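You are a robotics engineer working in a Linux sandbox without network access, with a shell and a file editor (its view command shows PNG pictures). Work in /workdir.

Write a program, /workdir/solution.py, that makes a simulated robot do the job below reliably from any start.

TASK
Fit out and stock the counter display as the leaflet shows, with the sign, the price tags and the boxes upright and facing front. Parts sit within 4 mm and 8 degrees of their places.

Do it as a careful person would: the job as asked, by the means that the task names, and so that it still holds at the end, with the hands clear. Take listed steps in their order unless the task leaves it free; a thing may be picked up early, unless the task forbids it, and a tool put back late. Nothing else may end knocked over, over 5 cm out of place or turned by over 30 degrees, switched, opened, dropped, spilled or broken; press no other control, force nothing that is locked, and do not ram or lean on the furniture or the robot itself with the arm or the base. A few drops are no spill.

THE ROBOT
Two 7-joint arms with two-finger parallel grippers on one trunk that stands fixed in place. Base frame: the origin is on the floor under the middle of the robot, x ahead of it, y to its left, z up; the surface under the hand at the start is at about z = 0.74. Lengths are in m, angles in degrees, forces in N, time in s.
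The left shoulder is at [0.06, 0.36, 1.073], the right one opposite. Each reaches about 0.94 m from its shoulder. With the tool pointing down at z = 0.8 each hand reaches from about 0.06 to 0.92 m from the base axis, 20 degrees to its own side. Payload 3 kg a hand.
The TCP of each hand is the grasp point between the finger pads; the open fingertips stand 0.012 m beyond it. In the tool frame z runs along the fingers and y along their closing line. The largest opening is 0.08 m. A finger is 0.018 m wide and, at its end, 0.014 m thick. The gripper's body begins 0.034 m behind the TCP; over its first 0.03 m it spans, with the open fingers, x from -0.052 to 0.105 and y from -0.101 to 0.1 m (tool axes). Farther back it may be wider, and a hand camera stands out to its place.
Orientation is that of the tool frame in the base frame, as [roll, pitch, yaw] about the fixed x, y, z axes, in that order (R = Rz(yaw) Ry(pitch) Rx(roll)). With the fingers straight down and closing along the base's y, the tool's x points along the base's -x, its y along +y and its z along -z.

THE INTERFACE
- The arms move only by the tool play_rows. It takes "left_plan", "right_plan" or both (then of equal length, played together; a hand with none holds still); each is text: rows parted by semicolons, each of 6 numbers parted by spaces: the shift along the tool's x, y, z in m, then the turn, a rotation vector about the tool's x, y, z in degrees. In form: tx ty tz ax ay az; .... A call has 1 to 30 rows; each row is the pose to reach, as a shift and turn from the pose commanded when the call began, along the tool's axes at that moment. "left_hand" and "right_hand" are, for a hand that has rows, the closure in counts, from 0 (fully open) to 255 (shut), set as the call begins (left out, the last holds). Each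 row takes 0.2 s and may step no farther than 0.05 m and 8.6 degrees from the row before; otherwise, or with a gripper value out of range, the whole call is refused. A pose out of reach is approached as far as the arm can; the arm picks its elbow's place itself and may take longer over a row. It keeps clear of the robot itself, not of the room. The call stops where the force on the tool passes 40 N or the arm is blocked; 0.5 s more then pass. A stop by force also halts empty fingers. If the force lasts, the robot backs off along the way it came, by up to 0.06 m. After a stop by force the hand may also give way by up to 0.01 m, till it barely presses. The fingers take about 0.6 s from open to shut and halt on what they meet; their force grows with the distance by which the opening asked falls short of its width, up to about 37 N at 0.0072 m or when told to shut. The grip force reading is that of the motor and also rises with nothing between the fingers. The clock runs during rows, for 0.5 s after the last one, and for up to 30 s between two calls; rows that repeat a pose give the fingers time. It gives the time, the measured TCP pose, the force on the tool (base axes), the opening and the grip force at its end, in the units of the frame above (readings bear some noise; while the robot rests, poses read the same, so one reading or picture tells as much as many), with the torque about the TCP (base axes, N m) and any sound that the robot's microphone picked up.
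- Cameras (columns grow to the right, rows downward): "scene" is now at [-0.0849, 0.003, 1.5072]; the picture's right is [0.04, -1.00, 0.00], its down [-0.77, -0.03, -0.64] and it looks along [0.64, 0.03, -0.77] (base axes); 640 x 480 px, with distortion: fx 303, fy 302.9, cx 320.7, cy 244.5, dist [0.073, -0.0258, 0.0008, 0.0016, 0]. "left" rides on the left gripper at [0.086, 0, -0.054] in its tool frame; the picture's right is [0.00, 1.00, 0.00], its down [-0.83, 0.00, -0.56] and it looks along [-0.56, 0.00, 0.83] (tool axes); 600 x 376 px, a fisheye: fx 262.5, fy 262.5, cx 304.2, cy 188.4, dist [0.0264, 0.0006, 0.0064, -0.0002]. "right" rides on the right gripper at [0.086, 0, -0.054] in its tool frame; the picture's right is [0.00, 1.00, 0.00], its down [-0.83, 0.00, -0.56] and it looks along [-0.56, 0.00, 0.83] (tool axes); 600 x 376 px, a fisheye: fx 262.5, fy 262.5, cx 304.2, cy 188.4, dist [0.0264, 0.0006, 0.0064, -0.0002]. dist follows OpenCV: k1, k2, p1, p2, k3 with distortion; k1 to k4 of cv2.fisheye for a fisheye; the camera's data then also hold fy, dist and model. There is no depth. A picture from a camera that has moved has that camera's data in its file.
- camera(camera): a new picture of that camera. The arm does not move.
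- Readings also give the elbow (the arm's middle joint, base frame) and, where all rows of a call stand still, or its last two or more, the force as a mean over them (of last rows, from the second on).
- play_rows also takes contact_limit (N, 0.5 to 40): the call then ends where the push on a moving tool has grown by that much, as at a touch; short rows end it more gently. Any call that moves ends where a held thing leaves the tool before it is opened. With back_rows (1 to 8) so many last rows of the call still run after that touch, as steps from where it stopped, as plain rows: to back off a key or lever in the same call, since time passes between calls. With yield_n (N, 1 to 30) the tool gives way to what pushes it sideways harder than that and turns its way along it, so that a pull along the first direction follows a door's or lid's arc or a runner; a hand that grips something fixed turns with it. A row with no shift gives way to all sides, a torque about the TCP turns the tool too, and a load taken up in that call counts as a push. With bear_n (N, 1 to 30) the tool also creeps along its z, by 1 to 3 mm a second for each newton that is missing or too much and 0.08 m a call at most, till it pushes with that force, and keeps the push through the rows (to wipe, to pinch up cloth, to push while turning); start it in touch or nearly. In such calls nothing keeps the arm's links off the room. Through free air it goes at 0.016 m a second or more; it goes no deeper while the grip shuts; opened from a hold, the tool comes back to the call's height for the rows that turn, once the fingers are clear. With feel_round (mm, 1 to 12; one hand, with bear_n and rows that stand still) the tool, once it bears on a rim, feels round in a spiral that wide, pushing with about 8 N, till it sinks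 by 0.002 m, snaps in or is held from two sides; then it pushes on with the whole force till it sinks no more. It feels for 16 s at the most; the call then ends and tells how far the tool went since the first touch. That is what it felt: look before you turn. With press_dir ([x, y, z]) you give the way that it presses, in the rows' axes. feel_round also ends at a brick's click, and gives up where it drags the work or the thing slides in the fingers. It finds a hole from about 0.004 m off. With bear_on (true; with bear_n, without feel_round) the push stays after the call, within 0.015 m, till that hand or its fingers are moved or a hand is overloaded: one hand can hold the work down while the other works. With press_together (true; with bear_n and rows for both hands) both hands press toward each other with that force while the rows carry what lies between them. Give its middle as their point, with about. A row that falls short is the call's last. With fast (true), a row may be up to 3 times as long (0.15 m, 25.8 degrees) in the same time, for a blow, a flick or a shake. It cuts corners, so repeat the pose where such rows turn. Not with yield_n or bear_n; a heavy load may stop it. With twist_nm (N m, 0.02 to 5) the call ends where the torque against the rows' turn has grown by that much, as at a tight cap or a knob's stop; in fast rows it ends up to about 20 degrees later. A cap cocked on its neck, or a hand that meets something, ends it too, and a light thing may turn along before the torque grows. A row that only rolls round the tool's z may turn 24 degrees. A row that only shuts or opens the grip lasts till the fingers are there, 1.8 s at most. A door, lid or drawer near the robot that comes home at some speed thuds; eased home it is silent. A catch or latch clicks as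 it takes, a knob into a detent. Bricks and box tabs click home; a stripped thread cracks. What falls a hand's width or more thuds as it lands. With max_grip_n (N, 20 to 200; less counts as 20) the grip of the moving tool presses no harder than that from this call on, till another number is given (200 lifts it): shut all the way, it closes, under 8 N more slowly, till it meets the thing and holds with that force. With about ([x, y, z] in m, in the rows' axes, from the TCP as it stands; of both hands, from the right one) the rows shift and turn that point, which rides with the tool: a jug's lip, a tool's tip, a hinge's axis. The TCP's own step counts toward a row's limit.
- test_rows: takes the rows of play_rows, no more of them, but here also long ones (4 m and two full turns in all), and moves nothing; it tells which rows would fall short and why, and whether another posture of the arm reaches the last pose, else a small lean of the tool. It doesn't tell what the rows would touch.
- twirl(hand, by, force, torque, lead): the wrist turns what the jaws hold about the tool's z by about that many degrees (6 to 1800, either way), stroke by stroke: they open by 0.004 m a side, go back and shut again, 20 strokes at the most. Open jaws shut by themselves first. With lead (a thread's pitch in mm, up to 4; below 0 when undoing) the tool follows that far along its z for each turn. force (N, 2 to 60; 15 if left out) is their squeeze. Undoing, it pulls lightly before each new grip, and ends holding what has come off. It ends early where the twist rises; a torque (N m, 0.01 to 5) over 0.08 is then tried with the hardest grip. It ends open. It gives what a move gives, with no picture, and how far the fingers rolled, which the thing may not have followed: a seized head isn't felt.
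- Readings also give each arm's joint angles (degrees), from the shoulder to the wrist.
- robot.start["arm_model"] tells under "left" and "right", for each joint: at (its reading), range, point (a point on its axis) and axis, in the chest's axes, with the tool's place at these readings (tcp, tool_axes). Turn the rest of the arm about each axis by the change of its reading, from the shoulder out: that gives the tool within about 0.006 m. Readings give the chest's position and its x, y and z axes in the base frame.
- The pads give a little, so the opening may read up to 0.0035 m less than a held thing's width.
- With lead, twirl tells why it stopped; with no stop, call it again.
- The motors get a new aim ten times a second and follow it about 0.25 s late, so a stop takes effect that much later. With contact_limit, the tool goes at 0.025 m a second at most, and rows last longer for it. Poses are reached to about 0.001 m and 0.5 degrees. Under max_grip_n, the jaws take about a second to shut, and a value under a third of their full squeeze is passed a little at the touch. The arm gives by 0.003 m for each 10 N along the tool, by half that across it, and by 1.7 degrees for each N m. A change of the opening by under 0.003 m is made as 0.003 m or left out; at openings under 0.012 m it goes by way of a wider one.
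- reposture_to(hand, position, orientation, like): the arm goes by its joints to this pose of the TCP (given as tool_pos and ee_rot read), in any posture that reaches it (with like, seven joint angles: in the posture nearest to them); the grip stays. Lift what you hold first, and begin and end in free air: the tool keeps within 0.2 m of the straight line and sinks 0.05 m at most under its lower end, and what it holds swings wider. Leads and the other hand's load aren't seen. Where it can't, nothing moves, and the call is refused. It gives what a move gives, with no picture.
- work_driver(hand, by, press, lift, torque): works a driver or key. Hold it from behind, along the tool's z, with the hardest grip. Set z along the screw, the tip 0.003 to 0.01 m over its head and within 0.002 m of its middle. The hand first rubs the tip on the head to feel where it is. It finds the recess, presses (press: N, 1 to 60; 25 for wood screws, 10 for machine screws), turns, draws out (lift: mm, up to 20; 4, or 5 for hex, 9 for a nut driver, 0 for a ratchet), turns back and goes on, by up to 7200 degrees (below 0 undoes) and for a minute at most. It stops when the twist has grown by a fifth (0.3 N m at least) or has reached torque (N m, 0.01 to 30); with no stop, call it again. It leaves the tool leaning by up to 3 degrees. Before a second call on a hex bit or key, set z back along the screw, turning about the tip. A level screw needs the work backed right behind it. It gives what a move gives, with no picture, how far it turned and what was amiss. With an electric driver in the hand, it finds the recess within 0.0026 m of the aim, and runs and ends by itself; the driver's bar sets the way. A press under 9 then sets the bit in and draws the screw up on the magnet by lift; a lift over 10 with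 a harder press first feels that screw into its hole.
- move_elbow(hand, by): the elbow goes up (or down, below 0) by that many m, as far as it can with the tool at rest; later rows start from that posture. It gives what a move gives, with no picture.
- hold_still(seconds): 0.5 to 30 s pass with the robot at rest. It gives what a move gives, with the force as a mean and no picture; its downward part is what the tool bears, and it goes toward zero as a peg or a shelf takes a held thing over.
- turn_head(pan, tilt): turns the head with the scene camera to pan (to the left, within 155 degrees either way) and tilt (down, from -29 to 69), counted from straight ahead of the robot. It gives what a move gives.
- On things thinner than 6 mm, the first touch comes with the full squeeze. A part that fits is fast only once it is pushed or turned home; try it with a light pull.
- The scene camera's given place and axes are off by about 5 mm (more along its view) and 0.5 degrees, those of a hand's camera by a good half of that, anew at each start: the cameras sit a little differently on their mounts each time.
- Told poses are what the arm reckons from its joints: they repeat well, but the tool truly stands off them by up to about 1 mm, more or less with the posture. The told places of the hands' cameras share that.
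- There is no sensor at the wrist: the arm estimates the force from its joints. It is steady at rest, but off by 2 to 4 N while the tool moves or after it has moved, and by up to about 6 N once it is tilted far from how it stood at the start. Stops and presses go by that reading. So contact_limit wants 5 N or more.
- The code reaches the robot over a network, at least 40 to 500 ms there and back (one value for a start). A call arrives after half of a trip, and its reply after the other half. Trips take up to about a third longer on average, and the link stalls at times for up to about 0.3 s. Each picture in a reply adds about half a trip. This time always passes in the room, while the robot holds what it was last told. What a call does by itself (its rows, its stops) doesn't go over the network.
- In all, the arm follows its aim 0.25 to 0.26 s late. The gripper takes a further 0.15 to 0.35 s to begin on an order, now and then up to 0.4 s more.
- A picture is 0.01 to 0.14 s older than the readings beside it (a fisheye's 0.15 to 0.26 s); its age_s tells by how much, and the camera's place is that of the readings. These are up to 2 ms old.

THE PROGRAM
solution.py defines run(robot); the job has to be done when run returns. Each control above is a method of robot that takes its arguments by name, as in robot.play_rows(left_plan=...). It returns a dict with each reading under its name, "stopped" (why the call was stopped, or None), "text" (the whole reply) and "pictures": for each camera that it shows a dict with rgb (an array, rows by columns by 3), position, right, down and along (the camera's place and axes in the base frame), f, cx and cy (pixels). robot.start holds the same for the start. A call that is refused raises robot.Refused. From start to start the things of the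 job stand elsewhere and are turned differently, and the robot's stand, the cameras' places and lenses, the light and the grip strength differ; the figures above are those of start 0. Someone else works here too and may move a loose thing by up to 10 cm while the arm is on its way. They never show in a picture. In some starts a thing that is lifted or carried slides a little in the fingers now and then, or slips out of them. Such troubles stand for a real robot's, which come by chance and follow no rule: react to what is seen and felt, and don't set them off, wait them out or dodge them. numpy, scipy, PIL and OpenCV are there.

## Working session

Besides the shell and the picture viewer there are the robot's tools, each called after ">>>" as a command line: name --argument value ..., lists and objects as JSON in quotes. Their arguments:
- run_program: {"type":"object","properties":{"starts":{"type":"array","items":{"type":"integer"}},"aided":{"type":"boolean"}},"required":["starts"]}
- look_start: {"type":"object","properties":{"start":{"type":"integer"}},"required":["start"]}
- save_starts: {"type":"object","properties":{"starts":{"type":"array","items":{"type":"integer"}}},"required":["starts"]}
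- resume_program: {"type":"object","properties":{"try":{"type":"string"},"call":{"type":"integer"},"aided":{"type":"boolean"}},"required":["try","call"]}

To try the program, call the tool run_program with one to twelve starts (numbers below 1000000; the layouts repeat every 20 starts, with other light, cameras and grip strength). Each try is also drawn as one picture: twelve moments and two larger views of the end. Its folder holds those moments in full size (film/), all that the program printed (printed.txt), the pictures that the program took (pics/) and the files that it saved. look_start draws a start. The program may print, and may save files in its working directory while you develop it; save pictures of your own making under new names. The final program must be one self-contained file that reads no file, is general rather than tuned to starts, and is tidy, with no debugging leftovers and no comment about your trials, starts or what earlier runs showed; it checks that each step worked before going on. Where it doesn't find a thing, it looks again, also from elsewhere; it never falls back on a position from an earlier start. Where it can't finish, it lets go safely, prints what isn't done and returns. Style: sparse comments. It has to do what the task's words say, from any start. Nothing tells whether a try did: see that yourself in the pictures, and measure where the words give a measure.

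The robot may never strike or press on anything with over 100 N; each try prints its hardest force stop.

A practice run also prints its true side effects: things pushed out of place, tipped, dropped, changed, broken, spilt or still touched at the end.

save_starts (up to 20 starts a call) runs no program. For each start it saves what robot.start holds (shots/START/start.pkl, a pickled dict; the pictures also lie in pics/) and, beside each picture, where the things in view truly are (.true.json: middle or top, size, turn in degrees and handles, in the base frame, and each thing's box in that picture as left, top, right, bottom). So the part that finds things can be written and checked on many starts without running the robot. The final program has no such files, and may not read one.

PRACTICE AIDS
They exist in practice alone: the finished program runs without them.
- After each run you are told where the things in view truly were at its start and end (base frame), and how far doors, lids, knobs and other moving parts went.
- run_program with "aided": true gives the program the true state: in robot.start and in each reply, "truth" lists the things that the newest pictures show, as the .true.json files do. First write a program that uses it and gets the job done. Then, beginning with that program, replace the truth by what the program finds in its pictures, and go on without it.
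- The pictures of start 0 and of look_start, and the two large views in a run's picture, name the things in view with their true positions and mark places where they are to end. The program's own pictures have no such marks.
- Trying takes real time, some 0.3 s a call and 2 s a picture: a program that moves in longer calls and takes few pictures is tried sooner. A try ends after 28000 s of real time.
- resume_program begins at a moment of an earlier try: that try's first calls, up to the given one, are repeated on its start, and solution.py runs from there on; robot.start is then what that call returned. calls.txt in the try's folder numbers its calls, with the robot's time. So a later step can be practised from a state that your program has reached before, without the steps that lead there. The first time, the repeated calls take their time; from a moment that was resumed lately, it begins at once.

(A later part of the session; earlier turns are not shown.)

```bash
cd /workdir && cat src/p2_vision.py
```

```text
# ---------------------------------------------------------------- pictures

def ramp(x, zero, one):
    return np.clip((x - zero) / (one - zero), 0, 1)


def white_point(rgb):
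    """The colour of the bright grey surfaces in a picture."""
    px = rgb[::3, ::3].reshape(-1, 3).astype(float)
    px = px[(px.max(1) > 60) & (px.max(1) < 245)]
    tint = np.ones(3)
    for limit in (0.35, 0.2, 0.12):
        q = px / tint
        grey = px[1 - q.min(1) / q.max(1) < limit]
        if len(grey) < 50:
            return np.full(3, 170.0)
        grey = grey[grey.sum(1) >= np.median(grey.sum(1))]
        tint = np.median(grey / grey.mean(1, keepdims=True), 0)
    return tint * np.percentile(grey.mean(1), 70)


# Hue from and to in degrees, and the saturations at which the colour begins and is sure.
HUES = {'red': (-15, 20, 0.25, 0.42), 'orange': (27, 41.5, 0.72, 0.85), 'yellow': (41, 60, 0.3, 0.45),
        'green': (72, 165, 0.22, 0.38), 'blue': (200, 245, 0.25, 0.42), 'wood': (22, 40, 0.18, 0.32)}


class View:
    """A picture with its camera."""

    def __init__(self, picture, mount=np.eye(4), white=None, hand=None, opening=None):
        self.hand, self.opening = hand, opening
        u, _, v = np.linalg.svd(np.array([picture['right'], picture['down'], picture['along']], float).T)
        self.told = frame(picture['position'], u @ v)
        self.pose, self.tool = self.told @ mount, self.told @ inv(CAMERA)
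        self.focal = np.array([picture['f'], picture.get('fy', picture['f'])])
        self.centre = np.array([picture['cx'], picture['cy']])
        self.dist = np.array(picture['dist'], float)
        self.fisheye = picture['model'] == 'fisheye'
        self.white = white_point(picture['rgb']) if white is None else white
        self.rgb = cv2.GaussianBlur((picture['rgb'] / self.white).astype(np.float32), (0, 0), 0.6)
        self.hsv = cv2.cvtColor(self.rgb, cv2.COLOR_RGB2HSV)
        self.masks = {}
        self.usable = np.zeros(self.rgb.shape[:2], np.uint8)
        self.usable[3:-3, 3:-3] = 1
        if self.fisheye:
            rows, cols = np.indices(self.usable.shape)
            self.usable[np.hypot(cols - self.centre[0], rows - self.centre[1]) > 1.06 * self.focal[0]] = 0
        self.in_frame = self.usable.copy()
        if hand:
            self.cover(placed(self.tool, fingers(opening) + PALM))

    @property
    def eye(self):
        return self.pose[:3, 3]

    def project(self, P):
        q = (P - self.eye) @ self.pose[:3, :3]
        k = self.dist
        if self.fisheye:
            r = np.hypot(q[..., 0], q[..., 1]) + 1e-12
            t = np.arctan2(r, q[..., 2])
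            xy = q[..., :2] * (t * np.polyval([*k[::-1], 1], np.minimum(t * t, 2.5)) / r)[..., None]
        else:
            x, y = np.moveaxis(q[..., :2] / np.maximum(q[..., 2:], 1e-3), -1, 0)
            r2 = np.minimum(x * x + y * y, 2.5)
            grow = np.polyval([k[4], k[1], k[0], 1], r2)
            xy = np.stack([x * grow + 2 * k[2] * x * y + k[3] * (r2 + 2 * x * x),
                           y * grow + 2 * k[3] * x * y + k[2] * (r2 + 2 * y * y)], -1)
        return xy * self.focal + self.centre

    def cover(self, solids, margin=2.5 * MM):
        """Marks the pixels that these solids fill as unusable."""
        corners = np.array(list(product((-1, 0, 1), repeat=3)))
        for s in solids:
            size = s.half + margin
            pieces = int(size.max() / 0.008) + 1
            along = np.eye(3)[size.argmax()] * size / pieces
            for k in range(1 - pieces, pieces, 2):
                uv = self.project(apply(s.pose, corners * (size - along * (pieces - 1)) + k * along))
                cv2.fillConvexPoly(self.usable, cv2.convexHull(uv.clip(-2000, 2000).round().astype(np.int32)), 0)

    def sample(self, image, uv):
        return map_coordinates(image, [uv[..., 1], uv[..., 0]], order=1)

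    def colours_at(self, P):
        return [self.sample(self.rgb[..., c], self.project(P)) + 0.03 for c in range(3)]

    def shows(self, P, solids=(), mask=None):
        mask = np.float32(self.usable if mask is None else mask)
        return (self.sample(mask, self.project(P)) > 0.99) & ~hidden(P, self.eye, solids)

    def colour(self, name):
        """How surely each pixel has this colour, from 0 to 1."""
        if name not in self.masks:
            self.masks[name] = self.classify(name)
        return self.masks[name]

    def classify(self, name):
        hue, sat, value = np.moveaxis(self.hsv, -1, 0)
        if name == 'dark':
            return ramp(value / (cv2.morphologyEx(value, cv2.MORPH_CLOSE, np.ones((21, 21))) + 0.02), 0.75, 0.5)
        if name == 'print':
            return ramp(cv2.blur(abs(value - cv2.blur(value, (3, 3))), (5, 5)), 0.006, 0.016)
        if name == 'text':
            return np.minimum(4 * cv2.blur(self.colour('dark') * ramp(sat, 0.35, 0.2), (9, 9)), 1)
        if name in ('white', 'silver'):
            return np.maximum(ramp(sat, 0.27, 0.15) * ramp(value, 0.25, 0.4), self.colour('blue'))
        first, last, faint, strong = HUES[name]
        hue = (hue + 60) % 360 - 60
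        found = ramp(hue, first - 2, first + 2) * ramp(hue, last + 2, last - 2) * ramp(sat, faint, strong)
        if name == 'wood':
            found = found * ramp(sat, 0.88, 0.78)
        return found * ramp(value, 0.08, 0.16)


def hidden(P, eye, solids):
    """Which of the points lie behind one of the solids."""
    out = np.zeros(len(P), bool)
    for s in solids:
        back = inv(s.pose)
        p, half = apply(back, P), s.half - 0.4 * MM
        d = apply(back, eye) - p + 1e-12
        a, b = (-half - p) / d, (half - p) / d
        enter, leave = np.minimum(a, b).max(1).clip(0, 1), np.maximum(a, b).min(1).clip(0, 1)
        hit = enter < leave
        if s.round:
            t = np.clip(-(p * d)[:, 1:].sum(1) / (d * d)[:, 1:].sum(1), enter, leave)
            hit &= norm((p + t[:, None] * d)[:, 1:], axis=1) < half[1]
        out |= hit
    return out


# ---------------------------------------------------------------- fitting models to edges

def outline(solid, eye, creases=()):
    """Points on a solid's outline and on its creases along these axes, with their tangents and outward normals."""
    e, half, axes = apply(inv(solid.pose), eye), solid.half, np.eye(3)
    step = max(norm(np.maximum(abs(e) - half, 0)) / 70, 0.7 * MM)
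    parts = []

    def line(middle, axis, normal):
        n = max(int(2 * half[axis] / step), 2)
        along = np.linspace(-1, 1, n) * max(half[axis] - 0.6 * step, 0.2 * half[axis])
        parts.append([middle + np.outer(along, axes[axis]), np.tile(axes[axis], (n, 1)), np.tile(normal, (n, 1))])

    def radial(angle):
        return np.stack([0 * angle, np.cos(angle), np.sin(angle)], -1)

    if solid.round:
        facing, span = np.arctan2(e[2], e[1]), np.arccos(min(half[1] / norm(e[1:]), 1))
        out = radial(np.arange(-np.pi, np.pi, step / half[1]))
        for s in (-1, 1):
            line(half[1] * radial(facing + s * span), 0, radial(facing + s * span))
            rim = s * (half[0] - BEVEL) * axes[0] + (half[1] - BEVEL) * out
            outward, endward = ((e - rim) * out).sum(1), s * (e - rim)[:, 0]
            if 0 <= endward[0] < 0.3 * norm(e[1:]):  # an end face seen at a graze is too dim to count
                endward[:] = -1e-6
            normal = unit(abs(endward)[:, None] * out + abs(outward)[:, None] * s * axes[0])
            parts.append([x[outward * endward < 0] for x in (rim + BEVEL * normal, np.cross(axes[0], out), normal)])
    else:
        for a, sb, sc in product(range(3), (-1, 1), (-1, 1)):
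            b, c = (a + 1) % 3, (a + 2) % 3
            faces = int(sb * e[b] > half[b]) + int(sc * e[c] > half[c])
            normal = sb * axes[b] + sc * axes[c]
            if faces == 1 or (faces == 2 and a in creases):
                line(normal * half, a, normal)
    if not parts:
        return np.zeros((3, 0, 3))
    P, tangent, normal = (np.concatenate(x) for x in zip(*parts))
    return apply(solid.pose, P), tangent @ solid.pose[:3, :3].T, normal @ solid.pose[:3, :3].T


# Model points; the pixels they move outward per metre; the pixels to the edge found; its weight.
Edges = namedtuple('Edges', 'P slope miss weight')


def find_edges(view, solids, blockers, reach, style, creases=(), mask=None):
    """Seeks the solids' outline within reach pixels. The style is 'dark', 'light' or the solids' colour."""
    P, tangent, normal = (np.concatenate(x) for x in zip(*[outline(s, view.eye, creases) for s in solids]))
    # A white plate's top may merge with what lies behind it, but never with the duller faces under it.
    lit = (style == 'white') & (normal[:, 2] > 0.5) & (P[:, 2] < view.eye[2] - 0.05)
    normal[lit, 2] = 0
    uv = view.project(P)
    jac = np.stack([(view.project(P + 1e-5 * a) - uv) / 1e-5 for a in np.eye(3)], -1)
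    along = np.einsum('nij,nj->ni', jac, tangent)
    across = unit(along)[:, ::-1] * [1, -1]
    slope = np.einsum('ni,nij->nj', across, jac)
    side = np.where((slope * normal).sum(1, keepdims=True) < 0, -1, 1)
    keep = view.shows(P, blockers, mask) & (norm(along, axis=1) > 0.3 * norm(slope, axis=1))
    P, uv, lit, across, slope = P[keep], uv[keep], lit[keep], (across * side)[keep], (slope * side)[keep]
    if not len(P):
        return Edges(P, slope, np.zeros(0), np.zeros(0))

    s = np.arange(-reach - 1.5, reach + 1.51, 0.25)
    probes = uv[:, None] + s[:, None] * across[:, None]
    r, g, b = (gaussian_filter1d(view.sample(view.rgb[..., c], probes), 2, order=1) * 4 for c in range(3))
    light, trust = (r + g + b) / 3, np.ones(r.shape)
    if style in ('dark', 'light'):
        strength = light if style == 'dark' else abs(light)
    else:
        strength = np.sqrt((r - g) ** 2 + ((r + g) / 2 - b) ** 2 + (0.6 * light) ** 2)
        trust = ramp(gaussian_filter1d(view.sample(view.colour(style), probes), 5, order=1) * 4, 0.08, 0.02)
        trust[lit] *= light[lit] < 0
    left, mid, right = strength[:, 4:-6], strength[:, 5:-5], strength[:, 6:-4]
    peaks = np.where((mid >= left) & (mid > right), mid * trust[:, 5:-5], 0)
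    best = np.arange(len(P)), (peaks * np.exp(-0.5 * (s[5:-5] / reach) ** 2)).argmax(1)
    bend = np.minimum(left[best] - 2 * mid[best] + right[best], -1e-9)
    miss = s[5:-5][best[1]] + 0.25 * np.clip(0.5 * (left[best] - right[best]) / bend, -1, 1)
    return Edges(P, slope, miss, ramp(peaks[best], 0.015, 0.06))


def leverage(edges, T):
    """How the edge points move in the picture with a small shift and turn of frame T."""
    return np.c_[edges.slope @ T[:3, :3], np.cross(edges.P - T[:3, 3], edges.slope) @ T[:3, :3]]


def robust_step(J, miss, weight, sigma, drift, scale):
    """A Gauss-Newton step that heeds the prior, from which the values have drifted so far."""
    step = np.zeros(len(sigma))
    for width in (3 * scale, 1.5 * scale, scale, scale):
        w = weight / (1 + ((miss - J @ step) / width) ** 2) ** 2 / 1.5 ** 2
        H = J.T @ (J * w[:, None]) + np.diag(sigma ** -2.0)
        step = np.linalg.solve(H, J.T @ (w * miss) - drift / sigma ** 2)
    return step


def spread(x, y, z, roll, pitch, yaw):
    return np.maximum([x * MM, y * MM, z * MM, roll * DEG, pitch * DEG, yaw * DEG], 1e-6)


# The pose; the share of the visible outline that met an edge; how many points did; that share at the ends.
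Fit = namedtuple('Fit', 'pose support count ends')


def fit_pose(edges_at, start, sigma, reaches):
    pose, sigma, fringe = start, np.r_[sigma, 0.4], 0.0
    for reach in reaches:
        edges = edges_at(pose, reach)
        J = np.c_[leverage(edges, pose), np.ones(len(edges.P))]
        drift = np.r_[offset(start, pose), 0]
        step = robust_step(J, edges.miss, edges.weight, sigma, drift, reach / 2.5)
        pose, fringe = pose @ nudge(step), step[6]
    met = (abs(edges.miss - J @ step) < 1.0) & (edges.weight > 0.3)
    ends = abs(unit(edges.slope) @ pose[:3, 0]) > 0.4
    return Fit(pose, met.sum() / max(len(met), 1), met.sum(), (met[ends].sum() + 1) / (ends.sum() + 1))


def join(edge_sets):
    return Edges(*(np.concatenate(x) for x in zip(*edge_sets)))


def fit_thing(views, thing, blockers, sigma, reaches=(5, 4, 3, 2, 2)):
    creases = {BOX: (0, 1, 2), TAGS['white']: (0,)}.get(thing.kind, ())

    def edges_at(pose, reach):
        solid = thing.solid._replace(pose=pose)
        return join([find_edges(v, [solid], blockers, reach, thing.kind.colour, creases) for v in views])
    return fit_pose(edges_at, thing.pose, sigma, reaches)


def refit(views, thing, blockers, sigma, starts):
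    """The best of the fits from the thing's pose and from the other starts, which are given in its frame."""
    fits = [fit_thing(views, Thing(thing.kind, thing.pose @ T), blockers, sigma) for T in (np.eye(4), *starts)]
    return max(fits, key=lambda fit: fit.support + 0.01 * (fit is fits[0]))


def display_edges(view, pose, blockers, reach):
    blockers = placed(pose, DISPLAY) + blockers
    return join([find_edges(view, placed(pose, HOLDERS + BASE), blockers, reach, 'dark'),
                 find_edges(view, placed(pose, TIERS + WALLS), blockers, reach, 'light')])


def fit_display(view, pose, blockers, focus):
    """The display's pose in this picture, judged mostly by its edges near the point focus."""
    def edges_at(T, reach):
        edges = display_edges(view, T, blockers, reach)
        return edges._replace(weight=edges.weight * (1 + 5 * ramp(norm(edges.P - focus, axis=1), 0.09, 0.04)))
    return fit_pose(edges_at, pose, spread(1.5, 1.5, 0.4, 0, 0, 0.2), (5, 3, 2, 1.5))


def pad_edges(view, tool, reach):
    return find_edges(view, placed(tool, pads(view.opening)), [], reach, 'dark', mask=view.in_frame)


def rough_mount(views):
    """About how far a hand camera is shifted on its mount, judged by the finger pads alone."""
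    def match(view, d):
        view.pose = view.told @ frame(d)
        edges = pad_edges(view, view.tool, 4)
        return np.mean(edges.weight * ramp(abs(edges.miss), 4, 0))
    return max(RANDOM.normal(size=(200, 3)) * [3, 3, 4] * MM, key=lambda d: sum(match(view, d) for view in views))


def calibrate(views, pose, blockers):
    """Fits the display's pose and the hand cameras' mounts to the display's and the finger pads' edges."""
    sigma = np.r_[spread(30, 30, 0.2, 0, 0, 5), np.tile(spread(2.5, 2.5, 4, 0.3, 0.3, 0.3), 2),
                  np.full(3 * len(views), 0.5 * MM), 0.4]
    x = np.zeros(len(sigma))
    x[6:9], x[12:15] = (rough_mount([view for view in views if view.hand == hand]) for hand in HANDS)
    for reach in (10, 7, 5, 3, 2, 1.5, 1.5):
        rows, found = [], []
        for n, view in enumerate(views):
            m, own = 6 + 6 * HANDS.index(view.hand), 18 + 3 * n
            view.pose = frame(x[own:own + 3]) @ view.told @ nudge(x[m:m + 6])
            seen = display_edges(view, pose @ nudge(x), blockers, reach)
            tips = pad_edges(view, frame(x[own:own + 3]) @ view.tool, min(1.5 * reach, 5))
            edges, k = join([seen, tips]), len(seen.P)
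            J = np.zeros((len(edges.P), len(x)))
            J[:, m:m + 6], J[:, -1] = -leverage(edges, view.pose), 1
            J[:k, :6], J[:k, own:own + 3] = leverage(seen, pose @ nudge(x)), -seen.slope
            rows.append(J)
            found.append(edges)
        J, edges = np.concatenate(rows), join(found)
        step = robust_step(J, edges.miss, edges.weight, sigma, x, reach / 2.5)
        x[:-1] += step[:-1]
    met = (abs(edges.miss - J @ step) < 1.0) & (edges.weight > 0.3)
    mounts = {hand: nudge(x[6 + 6 * i:]) for i, hand in enumerate(HANDS)}
    return Fit(pose @ nudge(x), met.mean(), met.sum(), 1), mounts


# ---------------------------------------------------------------- prints and held things

def detail(image, blur):
    return cv2.GaussianBlur(image, (0, 0), blur) - cv2.GaussianBlur(image, (0, 0), 2.5 * blur)


def faces_backward(view, plate, blockers):
    """Whether the picture shows that the plate's printed front is on its +y side."""
    a, b, c = np.array(plate.kind.half) / MM
    eye = apply(inv(plate.pose), view.eye)
    face = apply(plate.pose, grid(np.linspace(-0.7, 0.7, 40) * a, [np.sign(eye[1]) * b], np.linspace(-0.2, 0.65, 20) * c))
    if abs(eye[1]) - b * MM < 0.15 * norm(eye) or view.shows(face, blockers).mean() < 0.9:
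        return False
    red, green, blue = (layer.reshape(40, -1) for layer in view.colours_at(face))
    printed = abs(detail(np.log(red + green + (3 if plate.kind == SIGN else 1) * blue), 0.8)).mean()
    return printed > 0.022 if eye[1] > 0 else printed < 0.013


STRIPE = np.array(list(product(np.linspace(-0.7, 0.7, 30), [-1], np.linspace(0.55, 0.85, 6)))) * BOX.half


def stripe_seen(view, pose, blockers):
    """Whether a box at this pose shows the teal stripe along the top of its front: 1, -1, or 0 if out of sight."""
    eye, band = apply(inv(pose), view.eye), apply(pose, STRIPE)
    if -eye[1] - BOX.half[1] < 0.25 * norm(eye) or view.shows(band, blockers).mean() < 0.9:
        return 0
    red, green, _ = view.colours_at(band)
    return np.sign(np.median(green / red) - 0.96)


def fit_held_plate(view, kind, grip, sigma):
    """Fits a plate that is seen edge-on between the fingers; its sides tell only its sideways place."""
    hand, side = placed(view.tool, fingers(view.opening) + PALM), view.tool[:3, 1]

    def edges_at(T, reach):
        edges = find_edges(view, [Thing(kind, T @ inv(grip)).solid], hand, reach, kind.colour, mask=view.in_frame)
        across = abs(unit(edges.slope) @ side) > 0.7
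        slope = np.where(across[:, None], np.outer(edges.slope @ side, side), edges.slope)
        return edges._replace(slope=slope, weight=edges.weight * np.where(across, 0.3, 1))
    return inv(fit_pose(edges_at, view.tool, sigma, (14, 9, 5, 3, 2)).pose @ inv(grip)) @ view.tool


def slide(before, after, kind, grip):
    """How a held box or roll has moved in the tool's frame between two pictures, and how well its print matched."""
    a, b, c = np.array(kind.half) / MM
    ends = grid((-a, a), *[np.arange(-0.8 * b, 0.8 * b, 1.2)] * 2)
    top = grid(np.arange(3 - a, a - 3, 1.2), np.arange(-0.65 * b, 0.65 * b, 1.2), [c])
    if kind.form == 'roll':
        top[:, 2] = np.sqrt(top[:, 2] ** 2 - top[:, 1] ** 2)
    held = Thing(kind, inv(grip) @ turn('x', np.arctan2(grip[1, 2], -grip[2, 2]) / DEG))
    P = apply(held.pose, np.r_[ends[norm(ends[:, 1:], axis=1) < 0.8 * b * MM], top])
    P = P[before.shows(apply(before.tool, P), placed(before.tool, [held.solid])) & (P[:, 0] > -0.015)]

    def print_at(view, blur, Q):
        red, green, blue = np.moveaxis(view.rgb.clip(0.03, 1.1), -1, 0)
        layers = np.log(red + green + blue), 3 * (red - green) / (red + green + blue)
        uv = view.project(apply(view.tool, Q))
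        return np.concatenate([view.sample(np.tanh(4 * detail(layer, blur)), uv) for layer in layers], -1)

    best = np.array([0, 4, 0])
    for blur, count, size in ((6, 2500, 1), (4, 1000, 0.6), (3, 400, 0.25), (1.5, 300, 0.1), (1.5, 200, 0.03)):
        interest = abs(print_at(before, blur, P)).reshape(2, -1).sum(0) + 0.05
        Q = P[RANDOM.choice(len(P), 400, p=interest / interest.sum())]
        X = np.r_[[best, 0 * best], best + RANDOM.normal(size=(count, 3)) * size * [5, 7, 5]]
        moves = np.array([nudge([x * MM, 0, z * MM, 0, pitch * DEG, 0]) for x, z, pitch in X])
        match = unit(print_at(after, blur, Q @ moves[:, :3, :3].transpose(0, 2, 1) + moves[:, None, :3, 3]))
        match = match @ unit(print_at(before, blur, Q))
        k = (match - norm(X * [0.03, 0.012, 0.01], axis=1)).argmax()
        best = X[k]
    return moves[k], match[k]


# ---------------------------------------------------------------- searching by colour

def sweep(view, probes, centre, extent, cell, yaws):
    """Scores level poses about centre by probes of (image, points that should be lit in it); best first."""
    n = int(extent / cell)
    pad = int(max(norm(points[:, :2], axis=1).max() for _, points in probes) / cell) + 1
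    ticks = np.arange(-n - pad, n + pad + 1) * cell
    x, y = np.meshgrid(centre[0] + ticks, centre[1] + ticks, indexing='ij')
    score, pixels = np.ones((len(yaws), 2 * n + 1, 2 * n + 1), np.float32), {}
    for image, points in probes:
        image, layers = np.float32(np.where(view.usable, image, 0.3)), {}
        for z in set(points[:, 2]):
            if z not in pixels:
                pixels[z] = view.project(np.dstack([x, y, np.full(x.shape, centre[2] + z)])).astype(np.float32)
            layers[z] = cv2.remap(image, pixels[z], None, cv2.INTER_LINEAR, borderValue=0.3)
        for plane, yaw in zip(score, yaws):
            cells = np.round(apply(turn('z', yaw), points)[:, :2] / cell).astype(int) + pad
            total = np.zeros_like(plane)
            for (i, j), z in zip(cells, points[:, 2]):
                total += layers[z][i:i + 2 * n + 1, j:j + 2 * n + 1]
            plane *= total / len(points)
    score = np.array([cv2.GaussianBlur(plane, (0, 0), 0.7) for plane in score])
    best, which, found = score.max(0), score.argmax(0), []
    x, y = x[pad:-pad, pad:-pad], y[pad:-pad, pad:-pad]
    length = norm(probes[0][1][:, :2], axis=1).max()
    while len(found) < 8 and best.max() > 0.15:
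        p = np.unravel_index(best.argmax(), best.shape)
        pose = shift(x[p], y[p], centre[2]) @ turn('z', yaws[which[p]])
        found.append((best[p], pose))
        local = abs(np.dstack([x - x[p], y - y[p]]) @ pose[:2, :2])
        best[(local[..., 0] < 1.7 * length) & (local[..., 1] < 0.035)] = 0
    return found


def grid(xs, ys, zs):
    return np.array(list(product(xs, ys, zs)), float) * MM


def both(values):
    return [s * v for v in values for s in (-1, 1)]


def spot_display(view, near=None):
    """Likely poses of the display, from its dark holders on light tiers."""
    dark = view.colour('dark')
    bars = [apply(s.pose, np.outer(np.linspace(-0.8, 0.8, 7), s.half * (s.half == s.half.max())) + s.half * [0, 0, 0.6])
            for s in HOLDERS]
    floors = [grid(both([25, 70, 120, 170, 205]), [y - 45, y - 25, y + 25, y + 45], [z]) for y, z in (LOWER, UPPER)]
    probes = [(dark, np.concatenate(bars).round(4)), (view.colour('white') * (1 - dark), np.concatenate(floors))]
    if near is None:
        return sweep(view, probes, (0.65, 0, TABLE), 0.45, 4 * MM, np.arange(0, 360, 3))
    return sweep(view, probes, near[:3, 3], 0.05, 2 * MM, heading(near) + np.arange(-6, 6.1, 1))


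def colour_probes(view, kind, gap):
    """What a thing of this kind should look like, gap mm inside and outside its outline."""
    a, b, c = np.array(kind.half) / MM
    own, along = view.colour(kind.colour), np.linspace(gap - a, a - gap, 9)
    if kind.form == 'plate':
        face = grid(along, [0], [c - 1.5 * gap, c / 2, 0])
        around = np.r_[grid(both([a + gap]), [0], [0, c / 2, c - gap]), grid(along[1::2], [0], [c + 3 * gap])]
        if kind in (SIGN, DIVIDER):
            return [(own, face), (1 - own, around)]
        wood = np.maximum(view.colour('wood'), view.colour('orange'))
        rim = np.r_[grid(along, [0], [c]), grid(both([a - 1.5]), [0], [0, c / 2])]
        board = grid(along[::2], both([16]), [-c])
        return [(cv2.dilate(own, np.ones((2, 2))), rim), (1 - wood, face), (wood, around[:6]), (np.maximum(wood, 0.4), np.r_[around[6:], board])]
    if kind.form == 'box':
        around = np.r_[grid(along[::2], both([b + 12]), [c]), grid(both([a + 2 * gap]), [-12, 0, 12], [c])]
        return [(own, grid(along, [gap - b, 0, b - gap], [c])), (1 - 0.7 * own, around)]
    inside = grid(both([15, 45, 75, a - gap] if kind == SILVER else [60, 75, a - gap]), [gap + 2 - b, 0, b - gap - 2], [8])
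    around = np.r_[grid(along[::2], both([b + gap + 3]), [0]), grid(both([a + 2 * gap]), [-10, 0, 10], [18])]
    if kind == SILVER:
        return [(own, inside), (0.6 + 0.4 * view.colour('print'), inside), (np.maximum(view.colour('wood'), 0.7 - 0.7 * own), around)]
    return [(own, inside), (1 - own, around)]


def footing(kind):
    """Height of a thing's middle in the rack or on a tray."""
    return TABLE + kind.half[2] + (10 * MM if kind.form == 'plate' else 3.8 * MM)


def spot(view, kind, centre, extent, cell):
    """Likely poses of things of this kind that stand at the height of centre, best first."""
    return sweep(view, colour_probes(view, kind, 1.5 * cell / MM), centre, extent, cell, np.arange(0, 180, 3))


def spot_fallen(views, kind, origin, ceiling):
    """Likely poses, at any tilt, of a plate that fell from origin and whose lowest point lies under ceiling."""
    a, _, c = np.array(kind.half) / MM
    row, column = np.linspace(-0.8, 0.8, 5) * a, np.linspace(-0.6, 0.6, 3) * c
    parts = (np.r_[grid(row, [0], both([c - 2])), grid(both([a - 2]), [0], column)], grid(row, [0], [-0.75 * c]),
             grid(row / 3, [0], [0.15 * c]), grid(row, [0], both([c + 6])), grid(both([a + 6]), [0], column))

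    def poses(X):
        R = turns('yxz', X[:, 3:])
        return level(origin) @ frames(X[:, :3] * MM + np.outer(abs(R[:, 2]) @ kind.half + TABLE - origin[2, 3], [0, 0, 1]), R)

    def score(view, T):
        own = np.where(view.usable, cv2.dilate(view.colour(kind.colour), np.ones((2, 2))), 0.3)
        uv = [view.project(P @ T[:, :3, :3].transpose(0, 2, 1) + T[:, None, :3, 3]) for P in parts]
        rim, foot, middle, over, beside = (view.sample(own, p).mean(1) for p in uv)
        text = view.sample(view.colour('text'), uv[2]).mean(1)
        front = (((view.eye - T[:, :3, 3]) * T[:, :3, 1]).sum(1) < 0) & (kind in TAGS.values())
        return (np.prod(0.1 + np.array([rim, foot, np.where(front, text, middle * (1 - text))]), 0)
                * np.sqrt((1.1 - over) * (1.1 - beside)))

    low, high = np.array([[-400, -400, 0, -25, -130, -70], [400, 400, (ceiling - TABLE) / MM, 25, 130, 70]])
    X = RANDOM.uniform(low, high, (60000, 6))
    X[:, [0, 1, 3, 5]] = RANDOM.normal(size=(len(X), 4)) * [35, 50, 5, 15]
    for size in (1, 0.7, 0.5, 0.3, 0.2):
        X = X[np.argsort(-np.prod([score(view, poses(X)) for view in views], 0))]
        distinct = np.unique(np.round(X[:, [0, 1, 4]] / 25), axis=0, return_index=True)[1]
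        best = X[np.sort(distinct)[:int(100 * size)]]
        X = np.repeat(best, 80, 0)
        X = np.r_[best, (X + RANDOM.normal(size=X.shape) * size * [6, 6, 5, 4, 10, 5]).clip(low, high)]
    return poses(best[:8])


def holder(thing):
    """The slotted holder round a standing plate's foot."""
    a, _, c = np.array(thing.kind.half) / MM
    return placed(thing.pose, [block(-a - 5, a + 5, -5.7, 5.7, -c - 1, (30 if thing.kind == SIGN else 15) - c)])


def spot_leaflet(view):
    """The leaflet on its stand: a leaning printed sheet, brighter than what lies behind it."""
    busy = view.colour('print')
    paper = ramp(cv2.dilate(view.hsv[..., 2], np.ones((3, 3))), 0.75, 0.95) * view.colour('white')
    sheet = grid(np.linspace(-190, 190, 9), [0], np.linspace(-120, 120, 7))
    rim, around = (np.r_[grid(np.linspace(-200, 200, 9), [0], [149 + k]), grid(both([210 + k]), [0], [0, 60, 120])]
                   for k in (-10, 22))
    probes = [(image, apply(LEAFLET.pose, P).round(3)) for image, P in ((busy, sheet), (paper, rim), (1 - busy, around))]
    return sweep(view, probes, (0.85, 0, TABLE), 0.8, 6 * MM, np.arange(-135, -44, 3))
```

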